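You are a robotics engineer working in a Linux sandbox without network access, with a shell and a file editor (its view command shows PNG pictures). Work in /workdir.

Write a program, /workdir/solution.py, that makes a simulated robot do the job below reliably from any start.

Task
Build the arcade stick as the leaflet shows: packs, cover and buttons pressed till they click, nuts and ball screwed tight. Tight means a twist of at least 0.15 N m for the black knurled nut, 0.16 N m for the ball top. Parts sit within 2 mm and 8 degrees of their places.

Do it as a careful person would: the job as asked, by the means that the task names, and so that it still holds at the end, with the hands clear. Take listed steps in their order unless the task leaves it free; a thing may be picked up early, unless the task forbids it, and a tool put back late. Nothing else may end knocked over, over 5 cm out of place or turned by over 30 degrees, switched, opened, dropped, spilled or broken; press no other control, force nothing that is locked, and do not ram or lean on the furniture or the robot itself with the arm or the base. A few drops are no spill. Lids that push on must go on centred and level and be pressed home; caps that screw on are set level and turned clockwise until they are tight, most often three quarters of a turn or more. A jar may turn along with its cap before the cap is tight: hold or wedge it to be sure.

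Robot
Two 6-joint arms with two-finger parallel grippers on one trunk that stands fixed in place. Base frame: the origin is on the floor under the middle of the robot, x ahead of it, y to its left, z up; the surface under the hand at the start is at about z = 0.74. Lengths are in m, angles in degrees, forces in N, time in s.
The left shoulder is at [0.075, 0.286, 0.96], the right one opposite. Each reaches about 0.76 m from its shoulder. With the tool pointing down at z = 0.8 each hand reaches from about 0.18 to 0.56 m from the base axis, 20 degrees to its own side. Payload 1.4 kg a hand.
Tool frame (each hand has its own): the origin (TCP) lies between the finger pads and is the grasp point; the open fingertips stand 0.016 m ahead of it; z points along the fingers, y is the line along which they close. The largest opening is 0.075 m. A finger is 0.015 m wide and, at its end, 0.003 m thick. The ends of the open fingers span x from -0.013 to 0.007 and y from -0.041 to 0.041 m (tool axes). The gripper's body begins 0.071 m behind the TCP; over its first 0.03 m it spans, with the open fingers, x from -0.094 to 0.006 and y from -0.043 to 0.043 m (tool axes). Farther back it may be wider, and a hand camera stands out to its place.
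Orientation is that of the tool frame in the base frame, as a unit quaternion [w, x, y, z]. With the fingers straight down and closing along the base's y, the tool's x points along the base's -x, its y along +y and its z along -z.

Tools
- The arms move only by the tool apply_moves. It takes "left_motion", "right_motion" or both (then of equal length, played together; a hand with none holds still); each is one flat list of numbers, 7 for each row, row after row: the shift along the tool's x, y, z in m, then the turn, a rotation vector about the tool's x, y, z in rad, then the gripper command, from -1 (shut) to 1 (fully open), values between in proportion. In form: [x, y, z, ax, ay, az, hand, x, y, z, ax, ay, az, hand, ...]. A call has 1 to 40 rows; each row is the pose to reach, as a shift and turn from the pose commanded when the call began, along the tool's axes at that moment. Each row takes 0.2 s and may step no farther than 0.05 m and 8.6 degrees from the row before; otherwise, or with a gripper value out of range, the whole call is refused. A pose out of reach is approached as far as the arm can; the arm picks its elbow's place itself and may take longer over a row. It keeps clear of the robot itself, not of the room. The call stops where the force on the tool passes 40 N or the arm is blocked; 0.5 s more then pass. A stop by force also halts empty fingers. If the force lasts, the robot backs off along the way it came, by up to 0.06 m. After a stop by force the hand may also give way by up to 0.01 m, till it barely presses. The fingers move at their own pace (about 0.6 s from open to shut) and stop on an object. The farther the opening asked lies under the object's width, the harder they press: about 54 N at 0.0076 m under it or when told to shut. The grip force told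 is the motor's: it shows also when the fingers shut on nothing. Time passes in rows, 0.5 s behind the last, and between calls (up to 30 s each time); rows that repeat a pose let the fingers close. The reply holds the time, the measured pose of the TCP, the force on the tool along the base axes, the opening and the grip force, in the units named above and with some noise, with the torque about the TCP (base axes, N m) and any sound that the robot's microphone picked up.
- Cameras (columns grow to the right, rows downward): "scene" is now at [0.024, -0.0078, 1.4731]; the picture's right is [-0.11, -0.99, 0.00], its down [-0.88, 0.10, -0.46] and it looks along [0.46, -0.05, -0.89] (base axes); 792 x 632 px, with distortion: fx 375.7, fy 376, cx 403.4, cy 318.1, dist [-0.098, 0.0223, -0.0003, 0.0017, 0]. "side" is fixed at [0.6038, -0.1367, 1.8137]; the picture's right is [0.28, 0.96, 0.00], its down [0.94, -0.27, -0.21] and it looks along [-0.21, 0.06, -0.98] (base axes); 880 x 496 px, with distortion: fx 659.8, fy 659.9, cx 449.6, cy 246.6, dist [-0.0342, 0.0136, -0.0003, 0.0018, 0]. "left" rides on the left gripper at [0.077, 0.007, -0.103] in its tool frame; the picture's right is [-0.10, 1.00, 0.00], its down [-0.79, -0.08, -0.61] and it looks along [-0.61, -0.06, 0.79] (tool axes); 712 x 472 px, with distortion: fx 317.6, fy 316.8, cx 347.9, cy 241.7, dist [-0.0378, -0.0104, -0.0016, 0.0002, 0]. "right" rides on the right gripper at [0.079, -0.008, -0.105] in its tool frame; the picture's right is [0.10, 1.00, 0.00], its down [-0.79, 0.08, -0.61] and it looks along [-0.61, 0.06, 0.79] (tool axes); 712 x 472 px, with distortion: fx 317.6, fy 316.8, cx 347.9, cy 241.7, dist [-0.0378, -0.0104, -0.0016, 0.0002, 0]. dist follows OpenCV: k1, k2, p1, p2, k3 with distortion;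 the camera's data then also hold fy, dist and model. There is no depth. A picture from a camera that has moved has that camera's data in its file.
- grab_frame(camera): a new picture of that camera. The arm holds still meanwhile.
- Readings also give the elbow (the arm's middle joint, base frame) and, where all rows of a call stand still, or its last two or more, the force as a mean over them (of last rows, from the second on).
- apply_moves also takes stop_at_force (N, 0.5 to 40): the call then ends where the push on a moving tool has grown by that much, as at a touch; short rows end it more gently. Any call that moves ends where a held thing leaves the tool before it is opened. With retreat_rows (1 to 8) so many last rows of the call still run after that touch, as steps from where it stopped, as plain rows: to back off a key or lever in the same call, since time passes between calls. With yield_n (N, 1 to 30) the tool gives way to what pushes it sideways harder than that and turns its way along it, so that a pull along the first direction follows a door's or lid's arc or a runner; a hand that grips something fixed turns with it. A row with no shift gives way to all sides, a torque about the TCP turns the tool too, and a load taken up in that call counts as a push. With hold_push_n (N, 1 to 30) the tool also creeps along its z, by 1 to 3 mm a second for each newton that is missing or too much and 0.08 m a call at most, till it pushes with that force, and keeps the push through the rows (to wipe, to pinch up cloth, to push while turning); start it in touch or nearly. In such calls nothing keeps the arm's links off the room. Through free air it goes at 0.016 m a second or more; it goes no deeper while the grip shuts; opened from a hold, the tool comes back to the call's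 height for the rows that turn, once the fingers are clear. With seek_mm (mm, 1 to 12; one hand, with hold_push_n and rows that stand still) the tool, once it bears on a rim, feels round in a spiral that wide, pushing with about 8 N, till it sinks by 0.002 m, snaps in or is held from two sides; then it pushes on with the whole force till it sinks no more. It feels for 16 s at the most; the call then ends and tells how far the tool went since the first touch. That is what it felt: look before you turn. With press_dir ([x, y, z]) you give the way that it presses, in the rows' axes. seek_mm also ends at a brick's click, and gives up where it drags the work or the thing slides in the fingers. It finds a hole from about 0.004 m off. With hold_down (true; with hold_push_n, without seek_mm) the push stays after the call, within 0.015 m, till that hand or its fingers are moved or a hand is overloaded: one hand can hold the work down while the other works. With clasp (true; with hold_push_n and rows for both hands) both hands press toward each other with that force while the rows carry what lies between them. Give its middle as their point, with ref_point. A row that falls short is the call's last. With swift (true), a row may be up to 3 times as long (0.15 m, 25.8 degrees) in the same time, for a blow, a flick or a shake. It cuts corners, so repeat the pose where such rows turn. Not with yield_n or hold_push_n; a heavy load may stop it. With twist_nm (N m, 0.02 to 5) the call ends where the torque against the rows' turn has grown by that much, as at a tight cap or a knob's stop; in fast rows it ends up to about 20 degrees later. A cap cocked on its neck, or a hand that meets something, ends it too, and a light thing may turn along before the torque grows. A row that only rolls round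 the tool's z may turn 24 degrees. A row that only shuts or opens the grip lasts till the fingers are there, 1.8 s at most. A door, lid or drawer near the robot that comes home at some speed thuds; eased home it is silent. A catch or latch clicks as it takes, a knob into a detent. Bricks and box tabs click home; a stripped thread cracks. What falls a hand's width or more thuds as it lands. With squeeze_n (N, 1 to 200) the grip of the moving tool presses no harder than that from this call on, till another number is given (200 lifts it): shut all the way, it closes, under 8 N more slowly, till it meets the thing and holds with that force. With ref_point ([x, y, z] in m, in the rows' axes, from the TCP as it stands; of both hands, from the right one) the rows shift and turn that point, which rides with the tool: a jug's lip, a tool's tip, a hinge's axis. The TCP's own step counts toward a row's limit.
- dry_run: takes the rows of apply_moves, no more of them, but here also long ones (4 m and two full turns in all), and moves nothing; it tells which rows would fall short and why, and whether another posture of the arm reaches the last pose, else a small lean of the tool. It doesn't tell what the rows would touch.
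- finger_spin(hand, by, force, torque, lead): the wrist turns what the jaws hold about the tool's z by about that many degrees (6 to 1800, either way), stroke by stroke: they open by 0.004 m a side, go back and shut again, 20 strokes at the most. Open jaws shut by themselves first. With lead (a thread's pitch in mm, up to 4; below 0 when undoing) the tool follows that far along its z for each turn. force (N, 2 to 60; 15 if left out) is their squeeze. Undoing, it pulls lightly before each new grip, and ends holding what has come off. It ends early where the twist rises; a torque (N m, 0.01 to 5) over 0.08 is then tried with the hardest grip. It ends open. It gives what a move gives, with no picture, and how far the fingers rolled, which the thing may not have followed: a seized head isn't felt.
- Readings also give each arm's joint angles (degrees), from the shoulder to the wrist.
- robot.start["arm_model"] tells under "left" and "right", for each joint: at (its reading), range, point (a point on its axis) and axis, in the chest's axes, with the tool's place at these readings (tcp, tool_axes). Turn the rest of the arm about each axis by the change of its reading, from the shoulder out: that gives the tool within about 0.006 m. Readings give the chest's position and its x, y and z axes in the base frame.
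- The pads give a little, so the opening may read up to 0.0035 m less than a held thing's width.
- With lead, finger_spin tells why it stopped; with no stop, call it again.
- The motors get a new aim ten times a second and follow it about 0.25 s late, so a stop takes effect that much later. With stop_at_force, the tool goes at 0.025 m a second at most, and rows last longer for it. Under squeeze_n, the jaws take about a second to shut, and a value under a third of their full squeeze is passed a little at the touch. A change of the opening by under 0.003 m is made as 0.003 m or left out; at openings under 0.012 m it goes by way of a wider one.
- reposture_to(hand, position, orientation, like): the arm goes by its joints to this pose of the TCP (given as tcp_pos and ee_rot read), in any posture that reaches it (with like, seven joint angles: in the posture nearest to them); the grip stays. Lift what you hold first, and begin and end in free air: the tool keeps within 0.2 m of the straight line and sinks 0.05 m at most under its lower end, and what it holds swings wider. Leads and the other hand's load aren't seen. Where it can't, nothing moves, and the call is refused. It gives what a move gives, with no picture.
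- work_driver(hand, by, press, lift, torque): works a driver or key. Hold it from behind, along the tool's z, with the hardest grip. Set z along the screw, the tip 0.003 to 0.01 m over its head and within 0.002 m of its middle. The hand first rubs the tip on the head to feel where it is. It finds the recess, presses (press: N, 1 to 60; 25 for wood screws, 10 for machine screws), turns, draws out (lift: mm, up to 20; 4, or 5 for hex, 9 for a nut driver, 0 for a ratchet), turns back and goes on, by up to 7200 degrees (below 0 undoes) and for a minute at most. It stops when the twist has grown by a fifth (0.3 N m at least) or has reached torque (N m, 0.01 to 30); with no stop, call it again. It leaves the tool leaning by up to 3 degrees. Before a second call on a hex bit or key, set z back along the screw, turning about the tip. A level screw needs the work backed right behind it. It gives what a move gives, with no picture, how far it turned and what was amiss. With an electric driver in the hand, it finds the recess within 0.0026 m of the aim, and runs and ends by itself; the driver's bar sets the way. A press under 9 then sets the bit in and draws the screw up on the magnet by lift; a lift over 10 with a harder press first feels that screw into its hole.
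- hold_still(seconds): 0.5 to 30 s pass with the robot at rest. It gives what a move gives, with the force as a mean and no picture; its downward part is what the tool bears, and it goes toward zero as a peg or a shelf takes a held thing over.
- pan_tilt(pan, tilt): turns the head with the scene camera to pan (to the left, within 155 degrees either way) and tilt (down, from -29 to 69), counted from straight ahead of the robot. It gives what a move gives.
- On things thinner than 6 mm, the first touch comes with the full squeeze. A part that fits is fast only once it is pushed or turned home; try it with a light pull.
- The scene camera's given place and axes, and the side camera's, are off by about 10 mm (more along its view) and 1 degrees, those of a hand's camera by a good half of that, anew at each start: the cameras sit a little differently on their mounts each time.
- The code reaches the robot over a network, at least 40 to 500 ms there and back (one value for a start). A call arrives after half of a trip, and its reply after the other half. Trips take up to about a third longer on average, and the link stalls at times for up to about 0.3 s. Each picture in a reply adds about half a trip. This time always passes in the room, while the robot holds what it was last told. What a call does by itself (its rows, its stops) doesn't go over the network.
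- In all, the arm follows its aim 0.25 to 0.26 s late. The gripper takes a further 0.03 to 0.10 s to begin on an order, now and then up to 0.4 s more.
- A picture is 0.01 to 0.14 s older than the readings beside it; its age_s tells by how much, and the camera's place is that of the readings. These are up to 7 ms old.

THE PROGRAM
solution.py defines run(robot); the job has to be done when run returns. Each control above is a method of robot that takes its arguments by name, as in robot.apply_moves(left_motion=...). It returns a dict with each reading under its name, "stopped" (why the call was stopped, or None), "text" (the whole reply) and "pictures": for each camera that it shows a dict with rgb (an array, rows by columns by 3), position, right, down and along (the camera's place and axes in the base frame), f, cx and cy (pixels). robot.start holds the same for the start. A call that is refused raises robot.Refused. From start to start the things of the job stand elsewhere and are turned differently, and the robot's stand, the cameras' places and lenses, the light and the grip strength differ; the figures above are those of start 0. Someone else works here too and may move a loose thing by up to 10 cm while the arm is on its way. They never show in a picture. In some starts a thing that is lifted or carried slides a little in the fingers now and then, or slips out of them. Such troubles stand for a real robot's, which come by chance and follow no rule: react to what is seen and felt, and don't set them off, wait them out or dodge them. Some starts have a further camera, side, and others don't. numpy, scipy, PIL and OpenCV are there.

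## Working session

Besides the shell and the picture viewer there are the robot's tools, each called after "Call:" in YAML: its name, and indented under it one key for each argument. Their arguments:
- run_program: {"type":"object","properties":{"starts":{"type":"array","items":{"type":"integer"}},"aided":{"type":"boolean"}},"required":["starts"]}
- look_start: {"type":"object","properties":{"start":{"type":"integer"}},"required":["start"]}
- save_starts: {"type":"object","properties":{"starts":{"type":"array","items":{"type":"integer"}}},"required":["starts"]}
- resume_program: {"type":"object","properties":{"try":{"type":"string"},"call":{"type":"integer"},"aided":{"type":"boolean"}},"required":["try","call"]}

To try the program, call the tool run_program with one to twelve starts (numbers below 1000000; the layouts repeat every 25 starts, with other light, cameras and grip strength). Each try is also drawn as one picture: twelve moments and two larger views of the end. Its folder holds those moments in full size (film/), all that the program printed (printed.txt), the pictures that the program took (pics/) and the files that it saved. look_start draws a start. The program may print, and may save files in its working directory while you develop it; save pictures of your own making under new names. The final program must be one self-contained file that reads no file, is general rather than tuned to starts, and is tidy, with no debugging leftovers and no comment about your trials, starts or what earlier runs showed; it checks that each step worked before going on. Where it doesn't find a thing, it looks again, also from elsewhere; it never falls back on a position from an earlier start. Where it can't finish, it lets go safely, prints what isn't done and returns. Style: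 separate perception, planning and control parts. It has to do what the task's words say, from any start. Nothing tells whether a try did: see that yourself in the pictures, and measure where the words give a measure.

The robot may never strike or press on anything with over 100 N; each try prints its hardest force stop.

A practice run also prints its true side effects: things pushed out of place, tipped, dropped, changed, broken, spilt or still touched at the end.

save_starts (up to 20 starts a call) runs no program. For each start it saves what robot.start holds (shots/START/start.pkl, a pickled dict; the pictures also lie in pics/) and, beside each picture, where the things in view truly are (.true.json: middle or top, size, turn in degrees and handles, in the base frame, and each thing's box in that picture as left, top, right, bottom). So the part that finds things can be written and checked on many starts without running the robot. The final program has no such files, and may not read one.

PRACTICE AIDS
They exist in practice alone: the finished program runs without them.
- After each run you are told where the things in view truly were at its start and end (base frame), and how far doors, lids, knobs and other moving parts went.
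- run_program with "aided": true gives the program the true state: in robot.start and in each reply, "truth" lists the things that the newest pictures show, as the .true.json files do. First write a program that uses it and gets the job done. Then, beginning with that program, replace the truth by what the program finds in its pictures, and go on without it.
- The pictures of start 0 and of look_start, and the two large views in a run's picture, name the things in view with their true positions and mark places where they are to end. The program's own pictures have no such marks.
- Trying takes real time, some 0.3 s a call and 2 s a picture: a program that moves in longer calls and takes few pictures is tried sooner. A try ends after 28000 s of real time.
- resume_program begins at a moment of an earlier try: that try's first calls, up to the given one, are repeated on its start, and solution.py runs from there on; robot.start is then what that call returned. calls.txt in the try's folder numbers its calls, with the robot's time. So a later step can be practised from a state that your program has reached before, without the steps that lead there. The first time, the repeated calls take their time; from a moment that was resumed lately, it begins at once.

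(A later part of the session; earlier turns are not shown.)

```bash
cd /workdir; cat src/i_planning.py
```

```text
# ======================================================================================================================
# Planning
# ======================================================================================================================

HOVER = 0.035
FINGER_GAP, RELEASE_GAP = 5 * MM, 2.5 * MM
AMPLE_ROOM = 0.02
REGRASP_COST = 6.0
STROKE_STEP, STROKE_GAP = 5.0, 7 * MM
PARKED = np.array([-40, 10, 90, 80, 90, -15.0])
TRUNK_PROBES = np.array([sphere for sphere in hand_spheres(0.06) if sphere[2] < -0.03 or sphere[2] > 0.012])


def room_for(frames, spheres, obstacles):
    """For each pose of a set of spheres: the least room beyond each obstacle's margin, and to anything but surfaces."""
    centres, radii = carry(frames, spheres[:, :3]).reshape(-1, 3), np.tile(spheres[:, 3], len(frames))
    owners = np.repeat(np.arange(len(frames)), len(spheres))
    room, elbow_room = np.full((2, len(frames)), AMPLE_ROOM)
    if not len(frames):
        return room, elbow_room
    low, high = centres - radii[:, None], centres + radii[:, None]
    lowest, highest = low.min(0), high.max(0)
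    for obstacle in obstacles:
        start, end = obstacle.low - obstacle.margin - AMPLE_ROOM, obstacle.high + obstacle.margin + AMPLE_ROOM
        if (lowest > end).any() or (highest < start).any():
            continue
        near = np.flatnonzero(low[:, 2] < end[2])
        near = near[((low[near] < end) & (high[near] > start)).all(1)]
        left = obstacle.shape.distance(carry(obstacle.inward, centres[near])) - radii[near] - obstacle.margin
        np.minimum.at(room, owners[near], left)
        if not obstacle.is_surface:
            np.minimum.at(elbow_room, owners[near], left)
    return room, elbow_room


def strain(joints):
    """A cost that grows toward the joints' ends and toward a stretched arm, and is infinite beyond them."""
    margins = np.minimum(joints - JOINT_LIMITS[:, 0], JOINT_LIMITS[:, 1] - joints)
    margins[..., 2] -= 22
    cost = (np.clip(1 - margins / 20, 0, None) ** 2).sum(-1)
    return np.where(margins.min(-1) > 3, cost, np.inf)


def part_spheres(kind):
    corners = kind.shape.corners
    corners = corners[::3] if kind.is_round else np.vstack([corners, kind.shape.edges["point"][::4]])
    return np.c_[corners, np.full(len(corners), 1 * MM)]


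@dataclass
class Choice:
    """A pose, or a run of poses, for a hand."""
    hand: str
    tool: np.ndarray
    cost: float


@dataclass
class Grasp(Choice):
    width: float
    opening: float
    skew: float

    def is_like(self, other):
        distance, angle = gap(self.tool, other.tool)
        return self.hand == other.hand and distance < 0.012 and angle < 17


def cost_of(choice):
    return choice.cost


class Planner:
    """Chooses poses and paths for one hand."""

    def __init__(self, world, calibration):
        self.world, self.calibration, self.hand = world, calibration, calibration.hand
        self.trunk = [Obstacle(CHEST, np.eye(4), 15 * MM), Obstacle(SHOULDER, pose(place=shoulder_of(self.hand)), 14 * MM)]

    def trunk_room(self, joints):
        return room_for(chain(self.hand, joints)[0], TRUNK_PROBES, self.trunk)[0]

    def reach_costs(self, tools):
        joints = self.calibration.joints(tools, exact=False)
        costs = strain(joints)
        near = np.flatnonzero(np.isfinite(costs) & (place_of(tools @ shift(z=-0.1))[:, 0] < 0.32))
        room = self.trunk_room(joints[near])
        costs[near] += np.where(room > 0, np.clip(1 - room / 0.01, 0, None) ** 2, np.inf)
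        return costs

    def pose_costs(self, tools, opening, obstacles, hover=HOVER):
        """What it costs to come down to each pose from above with the fingers that far apart."""
        costs = np.where(axis_of(tools)[:, 2] < -0.45, 0.0, np.inf)
        for lift in (0, hover):
            alive = np.flatnonzero(np.isfinite(costs))
            costs[alive] += self.reach_costs(moved(tools[alive], lift * Z)) / 2
        spheres = hand_spheres(opening)
        for lift, chosen in ((0, spheres[[0, 3, -1]]), (0, spheres), (hover / 2, spheres), (hover, spheres)):
            alive = np.flatnonzero(np.isfinite(costs))
            room, elbow_room = room_for(moved(tools[alive], lift * Z), chosen, obstacles)
            crowding = 3 * np.clip(1 - elbow_room / 0.008, 0, None) ** 2 * (chosen is spheres) / (1 + 2 * (lift > 0))
            costs[alive] += np.where(room > 0, crowding, np.inf)
        return costs + (angle_between(axis_of(tools), -Z) / 35) ** 2 + 4 * axis_of(tools, 1)[:, 2] ** 2

    def grasp_costs(self, kind, frame, obstacles, grasps=None, widths=None, finger_gap=FINGER_GAP, stroke=0):
        """For each grasp of a part at this pose: the cost and the tool's pose at the best spin.

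        The hand is to be able to turn the part clockwise from there by `stroke` spins.
        """
        grasps, widths = (kind.grasps, kind.widths) if grasps is None else (grasps, widths)
        tools = (frame @ kind.spins)[:, None] @ grasps
        costs = np.empty(tools.shape[:2])
        for width in np.unique(widths):
            chosen = widths == width
            costs[:, chosen] = self.pose_costs(tools[:, chosen].reshape(-1, 4, 4), width + 2 * finger_gap,
                                               obstacles).reshape(len(tools), -1)
        costs = np.mean([np.roll(costs, spins, 0) for spins in range(stroke + 1)], 0)
        best, columns = costs.argmin(0), np.arange(len(grasps))
        return costs[best, columns], tools[best, columns]

    def raised(self, joints, lift):
        """The posture that much higher: straight up where that is in reach, else tipped back at the shoulder."""
        tool = chain(self.hand, joints)[0]
        higher = solve_joints(self.hand, moved(tool, lift * Z))
        if strain(higher) < strain(joints) + 0.5:
            return higher
        return joints - np.eye(6)[1] * lift / max(0.2, norm((place_of(tool) - shoulder_of(self.hand))[:2])) / DEG

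    def path(self, start, goal, spheres, but=None):
        """Joint postures from one to another, over whatever lies between."""
        obstacles, best = self.world.obstacles(self.hand, but), None
        for lift in (0, 0.02, 0.04, 0.06, 0.09, 0.12, 0.16, 0.2):
            first, last = self.raised(start, lift), self.raised(goal, lift)
            count = int(abs(last - first).max() / 1.5) + 2
            postures = np.linspace(first, last, count)
            room = np.minimum(room_for(self.calibration.tool(postures), spheres, obstacles)[0], self.trunk_room(postures) + 0.01)
            wanted = np.minimum(0.015, np.minimum(room[0] + 0.002 * np.arange(count), room[-1] + 0.002 * np.arange(count)[::-1]))
            shortfall = (np.maximum(wanted, 0.004) - 0.001 - room).max()
            if best is None or shortfall < best[0]:
                best = shortfall, lift, first, last
            if shortfall <= 0:
                break
        _, lift, first, last = best
        return [first, last, goal] if lift else [goal]

    def practice_views(self, joints, count):
        """Postures that differ widely and all show the case, in a handy order."""
        yaw, pitch, lean, side, distance = grid(np.arange(0, 360, 20), range(-20, 51, 14), (-22, 0, 22), (-0.08, 0, 0.08), (0.2, 0.26)).T
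        attitudes, eye = tool_pose(np.zeros(3), yaw, pitch) @ turn(X, lean), place_of(self.calibration.mount())
        sights = eye + np.outer(distance, [-np.sin(17 * DEG), 0, np.cos(17 * DEG)])
        targets = carry(self.world.case, np.outer(side, Y) - 0.01 * X)
        tools = moved(attitudes, targets - (attitudes[:, :3, :3] @ sights[..., None])[..., 0])
        postures = self.calibration.joints(tools, exact=False)
        usable = (self.reach_costs(tools) < 0.5) & (angle_between(place_of(tools @ pose(place=eye)) - targets, Z) < 42)
        spheres = hand_spheres(FULL_OPENING) + [0, 0, 0, 0.02]
        postures = postures[usable][room_for(tools[usable], spheres, self.world.obstacles(self.hand))[0] > 0.015]
        scaled = postures / [20, 25, 25, 30, 15, 60]
        chosen = [norm(scaled - scaled.mean(0)).argmin()]
        while len(chosen) < count:
            chosen.append(norm(scaled[:, None] - scaled[chosen]).min(1).argmax())
        tour = [joints]
        while chosen:
            tour.append(postures[chosen.pop(int(abs(postures[chosen] - tour[-1]).max(1).argmin()))])
        return tour[1:]

    def cheapest_with_room(self, tools, costs, joints, spheres, room, but=None):
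        """The poses in reach that leave this much room, cheapest first, and their costs with the way there."""
        costs = costs + self.reach_costs(tools)
        costs += np.nan_to_num(abs(self.calibration.joints(tools, exact=False) - joints).max(1)) / 120
        order = np.argsort(costs)[:min(400, np.isfinite(costs).sum())]
        order = order[room_for(tools[order], spheres, self.world.obstacles(self.hand, but))[0] > room]
        return tools[order], costs[order]

    def viewpoint(self, target, joints, distance, slant, toward=Z, avoid=(), but=None):
        """A pose from which the hand's camera sees a point at a slant to `toward`, and not as the eyes in `avoid` did."""
        yaw, pitch, ahead, scale = grid(np.arange(0, 360, 15), np.arange(-22.5, 76, 7.5), (9, 17, 25), (1, 1.25, 1.6)).T
        attitudes, eye = tool_pose(np.zeros(3), yaw, pitch), place_of(self.calibration.mount())
        sights = eye + (distance * scale)[:, None] * np.c_[-np.sin(ahead * DEG), 0 * ahead, np.cos(ahead * DEG)]
        tools = moved(attitudes, target - (attitudes[:, :3, :3] @ sights[..., None])[..., 0])
        backs = place_of(tools @ pose(place=eye)) - target
        costs = ((angle_between(backs, toward) - slant) / 15) ** 2 + 3 * (scale - 1) + abs(ahead - 17) / 40
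        for other in avoid:
            costs += 6 * np.exp(-(angle_between(backs, other - target) / 35) ** 2)
        tools, costs = self.cheapest_with_room(tools, costs, joints, hand_spheres(FULL_OPENING), 0.012, but)
        if not len(tools):
            return Choice(self.hand, None, np.inf)
        lines = target + (place_of(tools @ pose(place=eye))[:, None] - target) * np.linspace(0.08, 0.9, 14)[:, None]
        room = room_for(pose(place=lines.reshape(-1, 3)), np.zeros((1, 4)), self.world.obstacles(self.hand, but))[0]
        costs += 8 * np.clip(1 - room.reshape(-1, 14).min(1) / 0.008, 0, 2)
        return Choice(self.hand, tools[costs.argmin()], costs.min())

    def showing_pose(self, in_hand, joints, spheres):
        """A pose, low in front of the robot, in which the underside of a held part faces the other arm."""
        side = SIDES[self.hand]
        x, z, yaw, pitch, roll = grid((0.3, 0.36), (0.87, 0.9), range(0, 360, 15), range(15, 91, 15), range(-90, 181, 45)).T
        tools = tool_pose(np.c_[x, np.full(len(x), 0.03 * side), z], yaw, pitch) @ turn(Z, roll)
        costs = (angle_between(-axis_of(tools @ in_hand), [0, -side, -0.25]) / 15) ** 2 + z / 0.05
        costs[axis_of(tools)[:, 1] * side > 0.1] = np.inf
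        tools, costs = self.cheapest_with_room(tools, costs, joints, spheres, 0.015)
        return Choice(self.hand, tools[costs.argmin()], costs.min()) if len(tools) else Choice(self.hand, None, np.inf)

    def pressing_pose(self, part, joints):
        """A pose in which the shut fingertips touch the middle of a part's top."""
        top = place_of(part.frame) + part.kind.shape.corners[:, 2].max() * Z
        tools = tool_pose(top, *grid(np.arange(0, 360, 15), np.arange(-45, 46, 7.5)).T) @ shift(0, 0, -FINGERTIP)
        costs = self.pose_costs(moved(tools, 4 * MM * Z), 0, self.world.obstacles(self.hand, part), 0.02)
        costs += (angle_between(axis_of(tools), -Z) / 20) ** 2
        costs += np.nan_to_num(abs(self.calibration.joints(tools, exact=False) - joints).max(1)) / 60
        return Choice(self.hand, tools[costs.argmin()], costs.min())

    def turning_costs(self, tools, opening, part):
        room = room_for(tools, hand_spheres(opening), self.world.obstacles(self.hand, part))[0]
        return np.where(room > -1 * MM, self.reach_costs(tools), np.inf)

    def first_stroke(self, part, frame, in_hand, opening):
        """The poses through which a part that is at `frame` can be turned clockwise in the grasp that brought it."""
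        tools = frame @ turn(Z, -np.arange(0, 220, STROKE_STEP)) @ inverse(in_hand)
        return tools[:max(2, np.argmin(np.r_[np.isfinite(self.turning_costs(tools, opening, part)), False]))]

    def best_stroke(self, part, thread):
        """The poses of the longest clockwise sweep of the fingers round a mounted part."""
        best, point = Choice(self.hand, None, np.inf), place_of(part.frame) + thread.height * MM * Z
        for lean in (0, 7.5, -7.5, 15, -15, 22.5, -22.5, 30, -30, 37.5):
            tools = pose(place=point) @ turn(Z, -np.arange(0, 720, STROKE_STEP)) @ pinch(thread.bite, 180 - lean)
            costs = self.turning_costs(tools, thread.width * MM + 2 * STROKE_GAP, part) + self.reach_costs(moved(tools, 0.025 * Z))
            edges = np.flatnonzero(np.diff(np.r_[False, np.isfinite(costs), False])).reshape(-1, 2)
            for start, end in edges[np.diff(edges)[:, 0] > 5]:
                cost = 1000 / (STROKE_STEP * (end - start - 1)) + costs[start:end].mean() / 2 + abs(lean) / 15
                best = min(best, Choice(self.hand, tools[start:end], cost), key=cost_of)
        return best


class Route:
    """How a part gets to its seat: at once, or by being set down on the mat and taken again in another grasp."""

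    def __init__(self, world, planners, part, step):
        self.world, self.planners, self.part, self.kind, self.step = world, planners, part, part.kind, step
        self.seat_costs, self.stations, self.tables, self.values = {}, None, {}, None

    def obstacles(self, hand):
        return self.world.obstacles(hand, self.part)

    def at_seat(self, hand, grasps=None, widths=None):
        stroke = 3 if isinstance(self.step.fastening, Thread) else 0
        costs, tools = map(np.array, zip(*[
            self.planners[hand].grasp_costs(self.kind, self.world.case @ arrival, self.obstacles(hand), grasps, widths,
                                            RELEASE_GAP, stroke) for arrival in self.step.arrivals()]))
        costs = 1.5 * costs + np.array(self.step.tilts)[:, None] / 3
        best, columns = costs.argmin(0), np.arange(costs.shape[1])
        return costs[best, columns], tools[best, columns]

    def free_spots(self):
        """Roomy places on the mat, within easy reach of either hand or of both."""
        half = self.kind.shape.corners.max(0)[:2].min()
        spots = grid(*(np.arange(low + half + 0.012, high - half - 0.011, 0.012) for low, high in MAT_AREA.T), [0.0])
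        spots = carry(self.world.case, spots) * [1, 1, 0] + (MAT_TOP + 0.004) * Z
        upright = [obstacle for obstacle in self.world.obstacles(but=self.part) if obstacle.shape not in (MAT, TABLE)]
        room = np.min([obstacle.shape.distance(carry(obstacle.inward, spots)) for obstacle in upright], 0) - half
        base = np.where(room > 0.012, 3 * np.clip(1 - room / 0.05, 0, None) ** 2, np.inf)
        base += norm(spots - place_of(self.part.frame)) + norm(spots - place_of(self.world.case @ self.step.seat))
        reach = [((norm((spots - shoulder_of(hand))[:, :2]) - 0.4) / 0.08) ** 2 for hand in SIDES]
        chosen = []
        for costs in (sum(reach), *reach, sum(reach), *reach):
            costs = costs + base + sum(np.where(norm(spots - spot) < 0.06, np.inf, 0) for spot in chosen)
            if np.isfinite(costs.min()):
                chosen.append(spots[costs.argmin()])
        return chosen

    def find_stations(self):
        """Resting poses on the mat, each with what is left to do from there."""
        kind, frames, risks = self.kind, [], []
        overturned = angle_between(axis_of(self.part.frame), Z) > 15
        for spot, (index, rest) in itertools.product(self.free_spots(), enumerate(kind.rests)):
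            up = axis_of(rest)[2]
            if index == 0 or overturned and up > -0.99:
                yaws = [0] if index == 0 and kind.is_round else np.arange(0, kind.period if index == 0 else 360, 30)
                frames += [self.world.resting(kind, turn(Z, yaw) @ rest, spot) for yaw in yaws]
                risks += [1.5 * bool(index)] * len(yaws)
        frames, risks = np.reshape(frames, (-1, 4, 4)), np.array(risks)
        fits = room_for(frames, part_spheres(kind), self.world.obstacles(but=self.part))[1] > 0.005
        fits &= room_for(moved(frames, 0.01 * Z), part_spheres(kind), self.world.obstacles(but=self.part))[0] > 0.005
        self.stations, risks = frames[fits], risks[fits]
        self.tables = {hand: np.reshape([planner.grasp_costs(kind, frame, self.obstacles(hand))[0] for frame in self.stations],
                                        (-1, len(kind.grasps))) for hand, planner in self.planners.items()}
        self.values = np.full(len(self.stations), np.inf)
        for _ in range(4):
            self.values = REGRASP_COST + risks + np.min([(table + kind.costs + self.costs_to_go(hand)).min(1)
                                                         for hand, table in self.tables.items()], 0)

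    def costs_to_go(self, hand):
        if hand not in self.seat_costs:
            self.seat_costs[hand] = self.at_seat(hand)[0]
        if self.stations is None or not len(self.stations):
            return self.seat_costs[hand]
        return np.minimum(self.seat_costs[hand], (self.tables[hand] + self.values[:, None]).min(0))

    def grasp(self, favoured=None):
        """The best first grasp, or None. Where none fits, the fingers open less, or shut askew and so turn the part."""
        for finger_gap, skews in ((FINGER_GAP, [0]), (RELEASE_GAP, [0]), *((FINGER_GAP, [-skew, skew]) for skew in (15, 30, 45, 60))):
            picks = [(hand, skew, *planner.grasp_costs(self.kind, about(place_of(self.part.frame), turn(Z, skew)) @ self.part.frame,
                                                       self.world.obstacles(hand, None if skew else self.part), finger_gap=finger_gap))
                     for hand, planner in self.planners.items() for skew in skews]
            picks = [pick for pick in picks if np.isfinite(pick[2]).any()]
            while picks:
                best = min((self.best_of(*pick, finger_gap, favoured) for pick in picks), key=cost_of)
                if best.cost < REGRASP_COST + 1 or self.stations is not None:
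                    if np.isfinite(best.cost):
                        return best
                    break
                self.find_stations()
        return None

    def best_of(self, hand, skew, costs, tools, finger_gap, favoured):
        """Of one hand's grasps, the one with the cheapest way on; those like the favoured one are cheaper."""
        costs = costs + self.kind.costs + self.costs_to_go(hand)
        if favoured is not None:
            costs = costs + (1.5 if hand != favoured.hand else np.minimum(gap(tools, favoured.tool)[1] / 20, 1))
        best = costs.argmin()
        width = self.kind.widths[best]
        return Grasp(hand, tools[best], costs[best], width, width + 2 * finger_gap, skew)

    def to_seat(self, hand, grasp, width):
        (cost,), (tool,) = self.at_seat(hand, grasp[None], np.array([width]))
        return Choice(hand, tool, cost)

    def to_station(self, hand, grasp, width):
        if self.stations is None:
            self.find_stations()
        best = Choice(hand, None, np.inf)
        for frame, value in sorted(zip(self.stations, np.minimum(self.values, 100)), key=lambda item: item[1]):
            if value < best.cost:
                (cost,), (tool,) = self.planners[hand].grasp_costs(self.kind, moved(frame, 1.5 * MM * Z), self.obstacles(hand),
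                                                                   grasp[None], np.array([width]), RELEASE_GAP)
                best = min(best, Choice(hand, tool, cost + value), key=cost_of)
        return best

    def to_mat(self, hand, spheres):
        """A pose low over the mat in which to let go of the part, however it is held."""
        attitudes = tool_pose(np.zeros(3), *grid(np.arange(0, 360, 30), np.arange(-30, 46, 15)).T)
        depths = (spheres[:, 3] - carry(attitudes, spheres[:, :3])[..., 2]).max(1) + 2 * MM
        tools = products(pose(place=np.array(self.free_spots()) * [1, 1, 0] + MAT_TOP * Z), moved(attitudes, np.outer(depths, Z)))
        costs = self.planners[hand].reach_costs(tools) + angle_between(axis_of(tools), -Z) / 30
        costs[room_for(tools, spheres, self.obstacles(hand))[0] < 0] = np.inf
        return Choice(hand, tools[costs.argmin()], costs.min())
```

```bash
cd /workdir; cat src/j_control.py
```

```text
# ======================================================================================================================
# Control
# ======================================================================================================================

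STIFFNESS = np.array([80, 80, 80, 10, 10, 10]) * DEG
FRICTION = np.array([0.27, 0.9, 0.58, 0.66, 0.58, 0.38])
SAG = np.array([0.0, 0.15, 0.08, 0.06, 0.0, 0.02])
BACKLASH = 0.14
ROW_SHIFT, ROW_TURN, SWIFT_TURN, ROWS_PER_CALL = 0.048, 8.4, 20.0, 40
SHAKE = np.array([1, -1, 1, 1, 1, 1]) * FRICTION
FULL_SQUEEZE, MOST_PUSH = 200, 31
FREE_AIR = 0.93


def shaken(postures, first, last):
    """Aims that swing round the postures by some times the joints' friction, so that the joints don't stick."""
    swings = np.linspace(first, last, len(postures)) * (-1) ** np.arange(len(postures))
    return postures - SAG + swings[:, None] * SHAKE


def settling(posture):
    """Aims that bring the joints to rest right on a posture."""
    return [*shaken(np.tile(posture, (10, 1)), 1.9, 0.7), posture - SAG]


class Mishap(Exception):
    """Something did not go as planned, and the step has to be taken up again."""


class Arm:
    """Drives one arm by its joints. They are soft and they stick, so where they are differs from their aim."""

    def __init__(self, robot, hand):
        self.robot, self.hand = robot, hand
        self.read(robot.start)
        self.aim, self.opening_aim, self.travel = self.joints, FULL_OPENING, np.zeros(6)
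        self.aim_known, self.clicks = False, 0

    def read(self, reply):
        """Takes the joint angles, and makes them finer by the tool's pose, which is told with more digits."""
        rough = np.delete(reply[f"{self.hand}_joint angles"], 2)
        rotation = Rotation.from_quat(np.roll(reply[f"{self.hand}_ee_rot"], -1)).as_matrix()
        miss = offset_of(pose(rotation, reply[f"{self.hand}_tcp_pos"]), chain(self.hand, rough)[0])
        weights = np.repeat([1 / 3e-5, 1 / 6e-4], 3)
        slopes = np.vstack([jacobian(self.hand, rough) * DEG * weights[:, None], np.eye(6) / 0.03])
        self.joints = rough + np.linalg.lstsq(slopes, np.r_[miss * weights, np.zeros(6)], rcond=None)[0]
        self.opening, self.reply = reply[f"{self.hand}_gripper_width"], reply

    def rows(self, aims, openings, most_turn):
        """The aims with their openings, in steps that are short enough for a row."""
        rows = [np.r_[self.aim, self.opening_aim]]
        for aim, opening in zip(aims, openings):
            for count in itertools.count(1):
                steps = np.linspace(rows[-1][:6], aim, count + 1)
                tools = chain(self.hand, steps)[0]
                shifts, turns = gap(tools[:-1], tools[1:])
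                if shifts.max() < ROW_SHIFT and turns.max() < most_turn:
                    break
            rows += [np.r_[step, np.clip(opening, 0, FULL_OPENING)] for step in steps[1:]]
        return np.array(rows[1:])

    def play(self, aims, opening=None, **options):
        """Goes through the aims with one opening, or with one for each; tells whether it got to the end."""
        if not np.isfinite(aims).all():
            raise Mishap(f"a pose is out of the {self.hand} arm's reach")
        openings = np.broadcast_to(self.opening_aim if opening is None else opening, len(aims))
        rows = self.rows(aims, openings, SWIFT_TURN if options.get("swift") else ROW_TURN)
        for chunk in np.split(rows, range(ROWS_PER_CALL, len(rows), ROWS_PER_CALL)):
            steps = untwist(inverse(chain(self.hand, self.aim)[0]) @ chain(self.hand, chunk[:, :6])[0])
            motion, joints = np.c_[steps, 2 * chunk[:, 6] / FULL_OPENING - 1].ravel().tolist(), self.joints
            self.read(self.robot.apply_moves(**{f"{self.hand}_motion": motion}, **options))
            note("play", hand=self.hand, aims=chunk, joints=self.joints, options=options, text=self.reply["text"], stopped=self.reply["stopped"])  # dev
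            self.aim, self.opening_aim = chunk[-1, :6], chunk[-1, 6]
            self.clicks += any(line.startswith("heard") and ("snap" in line or "click" in line)
                               for line in self.reply["text"].splitlines())
            if self.reply["stopped"] or "out of reach" in self.reply["text"]:
                self.aim, self.aim_known = self.joints, False
                return False
            for aim in chunk[:, :6]:
                joints, before = np.clip(joints, aim - FRICTION, aim + FRICTION), joints
                self.travel = np.clip(self.travel + (joints - before) / BACKLASH, -1, 1)
        return True

    def follow(self, aims, opening=None, **options):
        if not self.play(aims, opening, **options):
            raise Mishap(f"the {self.hand} arm was stopped: {self.reply['stopped'] or 'out of reach'}")

    def find_aim(self):
        """Aims at where the arm is, by a command that does not build on the last one."""
        posture = np.clip(self.joints, JOINT_LIMITS[:, 0] + 1, JOINT_LIMITS[:, 1] - 1)
        tool = chain(self.hand, posture)[0]
        quaternion = np.roll(Rotation.from_matrix(tool[:3, :3]).as_quat(), 1)
        self.read(self.robot.reposture_to(hand=self.hand, position=place_of(tool).tolist(), orientation=quaternion.tolist(),
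                                          like=np.insert(posture, 2, 0).tolist()))
        note("find_aim", hand=self.hand, aims=posture[None], joints=self.joints, text=self.reply["text"], stopped=self.reply["stopped"])  # dev
        self.aim, self.aim_known = posture, True

    def lead(self, postures):
        """The aims that pull the joints through the postures against their friction."""
        steps = np.diff(np.vstack([self.joints, postures]), axis=0)
        heading, aims = np.zeros(6), []
        for posture, step in zip(postures, steps):
            heading = np.clip(heading + step / 0.3, -1, 1)
            aims.append(posture - SAG + FRICTION * heading)
        return np.array(aims)

    def bearing(self, posture, force):
        """The aim at which the tool, held up at `posture`, pushes down with a force."""
        return posture - force * jacobian(self.hand, posture)[2] / STIFFNESS


class Hand:
    """An arm with its camera and its calibration: it moves the fingers to where they truly are to be."""

    def __init__(self, robot, name, world):
        self.robot, self.name, self.world = robot, name, world
        self.arm = Arm(robot, name)
        picture, tool = Picture(robot.start["pictures"][name]), chain(name, self.arm.joints)[0]
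        self.calibration = Calibration(name, inverse(tool) @ picture.told)
        self.calibration.add_fingers(picture, fit_fingers(picture, tool, self.arm.opening))
        self.planner = Planner(world, self.calibration)
        self.correction = np.eye(4)
        self.part, self.in_hand, self.width = None, np.eye(4), 0.0

    @property
    def tool(self):
        return self.correction @ self.calibration.tool(self.arm.joints, self.arm.travel)

    @property
    def load(self):
        """The pose of the held part."""
        return self.tool @ self.in_hand

    def joints_at(self, tools):
        return self.calibration.joints(inverse(self.correction) @ tools) - self.calibration.terms[12:18] * self.arm.travel

    def spheres(self, opening=0.0):
        spheres = hand_spheres(max(self.arm.opening, opening))
        if self.part is None:
            return spheres
        load = part_spheres(self.part.kind)
        return np.vstack([spheres, np.c_[carry(self.in_hand, load[:, :3]), load[:, 3]]])

    def hulls(self):
        return [carry(self.tool, hull) for hull in hand_hulls(self.arm.opening)]

    def look(self):
        """A picture with its camera's true pose. What it shows of the case also improves the calibration."""
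        arm, calibration, world = self.arm, self.calibration, self.world
        picture = Picture(self.robot.grab_frame(camera=self.name)["pictures"][self.name])
        self.correction = np.eye(4)
        picture.camera = self.tool @ calibration.mount()
        picture.free = picture.without(self.hulls(), 3)
        if self.part is not None:
            self.part.frame = self.load
        free = picture.without(world.hulls(unchecked=False), 4)
        fit = fit_case(picture, free, world.case) if len(calibration.sightings) > 2 else None
        if fit is None and len(calibration.sightings) < 6:
            fit = fit_case(picture, free, search_case(picture, free, world.case, 0.06, range(-6, 7, 3), (-0.015, 0, 0.015)))
        predicted = picture.camera  # dev
        if fit is not None:
            camera, covariance = camera_from_case(picture, fit, world.case)
            calibration.add_camera(arm.joints, arm.travel, camera, covariance)
            expected = self.tool @ calibration.mount()
            picture.camera = nudged(expected, POSE_NOISE @ np.linalg.solve(POSE_NOISE + covariance, offset_of(camera, expected)))
            self.correction = picture.camera @ inverse(expected)
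        picture.tool = self.tool
        note("look", picture=picture, hand=self.name, joints=arm.joints, travel=arm.travel, predicted=predicted, opening=arm.opening, seen=fit and (camera, covariance, fit.support, fit.count))  # dev
        return picture

    # Moves ------------------------------------------------------------------------------------------------------------

    def go_by_joints(self, goal, opening=None, settle=False):
        """A free move, over whatever lies between; it pauses at the corners so as not to cut them."""
        if not np.isfinite(goal).all():
            raise Mishap(f"a pose is out of the {self.name} arm's reach")
        if not self.arm.aim_known:
            self.arm.find_aim()
        self.correction = np.eye(4)
        self.world.raised_hands.pop(self.name, None)
        corners = self.planner.path(self.arm.joints, goal, self.spheres(opening or 0), self.part)
        self.arm.follow([*np.repeat(corners, 2, 0), *(settling(goal) if settle else [])], opening, swift=self.part is None)

    def go(self, tool, opening=None, over=0.0, settle=False):
        """A free move to a pose, or to that high over it."""
        joints = self.calibration.joints(tool)
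        self.go_by_joints(self.planner.raised(joints, over) if over else joints, opening, settle)

    def is_parked(self):
        return abs(self.arm.joints - PARKED).max() < 5

    def park(self):
        if not self.is_parked():
            self.go_by_joints(PARKED)

    def glide(self, *goals, opening=None, step=7 * MM, settle=False):
        """A slow move in straight lines."""
        tools = [self.tool]
        for goal in goals:
            distance, angle = gap(tools[-1], goal)
            count = int(max(distance / step, angle / 5)) + 1
            tools += list(between(tools[-1], goal, np.arange(1, count + 1) / count))
        postures = self.joints_at(np.array(tools[1:]))
        aims = self.arm.lead(postures)
        self.arm.follow([*aims[:-1], *settling(postures[-1])] if settle else aims, opening)

    def rising(self, height):
        lifts = np.linspace(0, height, int(height / 0.012) + 2)[1:]
        return self.arm.lead(np.array([self.planner.raised(self.arm.joints, lift) for lift in lifts]))

    def rise(self, height=HOVER):
        self.arm.follow(self.rising(height))

    def grip(self, opening, **options):
        self.arm.play([self.arm.aim], opening, **options)

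    # Handling a part --------------------------------------------------------------------------------------------------

    def pick(self, part, grasp):
        """Comes down from over a part, shuts on it, and lifts it."""
        for goals in ([moved(grasp.tool, 0.8 * HOVER * Z), grasp.tool], [grasp.tool], [grasp.tool]):
            self.glide(*goals, opening=grasp.opening, settle=True)
            miss = offset_of(self.tool, grasp.tool)
            say("at grasp", miss / PU)  # dev
            if abs(miss[2]) < 1.5 * MM and norm(miss[:2]) < 2.5 * MM:
                break
        in_hand = inverse(grasp.tool) @ about(place_of(part.frame), turn(Z, grasp.skew)) @ part.frame
        in_hand = moved(in_hand, (carry(inverse(self.tool), place_of(part.frame)) - place_of(in_hand)) * [1, 0, 1])
        self.grip(0, squeeze_n=FULL_SQUEEZE)
        say("gripped", self.arm.opening, self.arm.reply[self.name + "_grasp_force"], grasp.width)  # dev
        self.in_hand, self.width, part.views = in_hand, grasp.width, []
        if not self.has_width():
            self.grip(grasp.opening)
            raise Mishap(f"the fingers missed the {part.kind.name}")
        self.part, part.state = part, "held"
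        self.rise()

    def has_width(self):
        return -4.5 * MM < self.arm.opening - self.width < 2.5 * MM

    def check_hold(self):
        """Looks at how the part sits between the fingers; tells whether that is much as it was thought to."""
        if not self.has_width():
            raise Mishap(f"the {self.part.kind.name} has left the fingers")
        before, self.in_hand = self.in_hand, fit_held(self.look(), self.part.kind, self.in_hand)
        distance, angle = gap(before, self.in_hand)
        return distance < 3 * MM and angle < 5

    def let_go(self, state, frame):
        part, self.part = self.part, None
        part.state, part.frame = state, frame
        self.grip(self.width + 2 * RELEASE_GAP)

    def lower(self, frame, top, bottom):
        """Shakes the held part down from one height over `frame` to another, so that it finds its way in."""
        postures = self.joints_at(moved(frame, np.outer(np.linspace(top, bottom, 16), Z)) @ inverse(self.in_hand))
        self.arm.follow([postures[0], *shaken(np.vstack([postures[:1]] * 4 + [postures]), 1.6, 1.6),
                         postures[-1] + 0.5 * FRICTION * np.sign(postures[-1] - postures[0])])

    def push(self, least):
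        """Pushes down harder and harder till something clicks, and eases off; tells whether it clicked."""
        arm, touch, clicks = self.arm, self.arm.joints, self.arm.clicks
        start = self.tool  # dev
        for force in [*np.arange(least, MOST_PUSH - 2, 5), MOST_PUSH]:
            through = arm.play(np.linspace(arm.aim, arm.bearing(touch, force), 4)[1:])
            say("push", force, offset_of(self.tool, start) / PU, arm.reply[self.name + "_wrist_force"])  # dev
            if arm.clicks > clicks or not through:
                break
        arm.play(np.linspace(arm.aim, (touch + arm.joints) / 2, 5)[1:])
        return arm.clicks > clicks

    def is_held_down(self):
        """Tries with a light pull whether the held part is fast."""
        start, height = self.arm.joints, self.tool[2, 3]
        self.arm.play(self.rising(10 * MM))
        fast = self.tool[2, 3] - height < 5.5 * MM
        say("pull", (self.tool[2, 3] - height) / MM, self.arm.reply[self.name + "_wrist_force"])  # dev
        if fast:
            self.arm.play(np.linspace(self.arm.aim, start, 3)[1:])
        return fast

    def wind(self, tools):
        """Turns the held part through the poses under a light push."""
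        self.arm.play([self.arm.bearing(aim, 3) for aim in self.arm.lead(self.joints_at(tools))])

    def stroke(self, tools, thread):
        """Goes back through the poses with the fingers open, shuts them, and turns; gives the twist at the end."""
        arm, opening = self.arm, thread.width * MM + 2 * STROKE_GAP
        postures = self.joints_at(tools[np.linspace(0, len(tools) - 1, len(tools) // 4 + 2).round().astype(int)])
        back = postures[::-1] if norm(arm.joints - postures[-1]) < norm(arm.joints - postures[0]) else postures[:1]
        aims = arm.lead(np.vstack([back, postures[[0, 0]], postures]))
        arm.follow([arm.aim, *aims], [opening] * (len(back) + 3) + [0] * len(postures), swift=True, squeeze_n=thread.squeeze)
        lag, sweep = arm.aim - arm.joints, postures[-1] - postures[-2]
        say("stroke", "lag", lag, "work %.2f" % (STIFFNESS * lag @ sweep / gap(*chain(self.name, postures[-2:])[0])[1]), arm.reply[self.name + "_ft_torque"], arm.reply[self.name + "_wrist_force"], arm.opening, offset_of(self.tool, tools[-1])[:3] / MM)  # dev
        return STIFFNESS * lag @ sweep / gap(*chain(self.name, postures[-2:])[0])[1]

    def recover(self):
        """Gets clear after a mishap. A part that is no longer between the fingers will have to be looked for."""
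        if self.part is not None:
            self.grip(0, squeeze_n=FULL_SQUEEZE)
            if not self.has_width():
                self.part.frame = self.load
                self.world.lose(self.part)
                self.part = None
        if self.part is None:
            self.grip(self.arm.opening + 2 * RELEASE_GAP)
        self.arm.play(self.rising(np.clip(FREE_AIR - self.tool[2, 3], 0, 0.045)))
```

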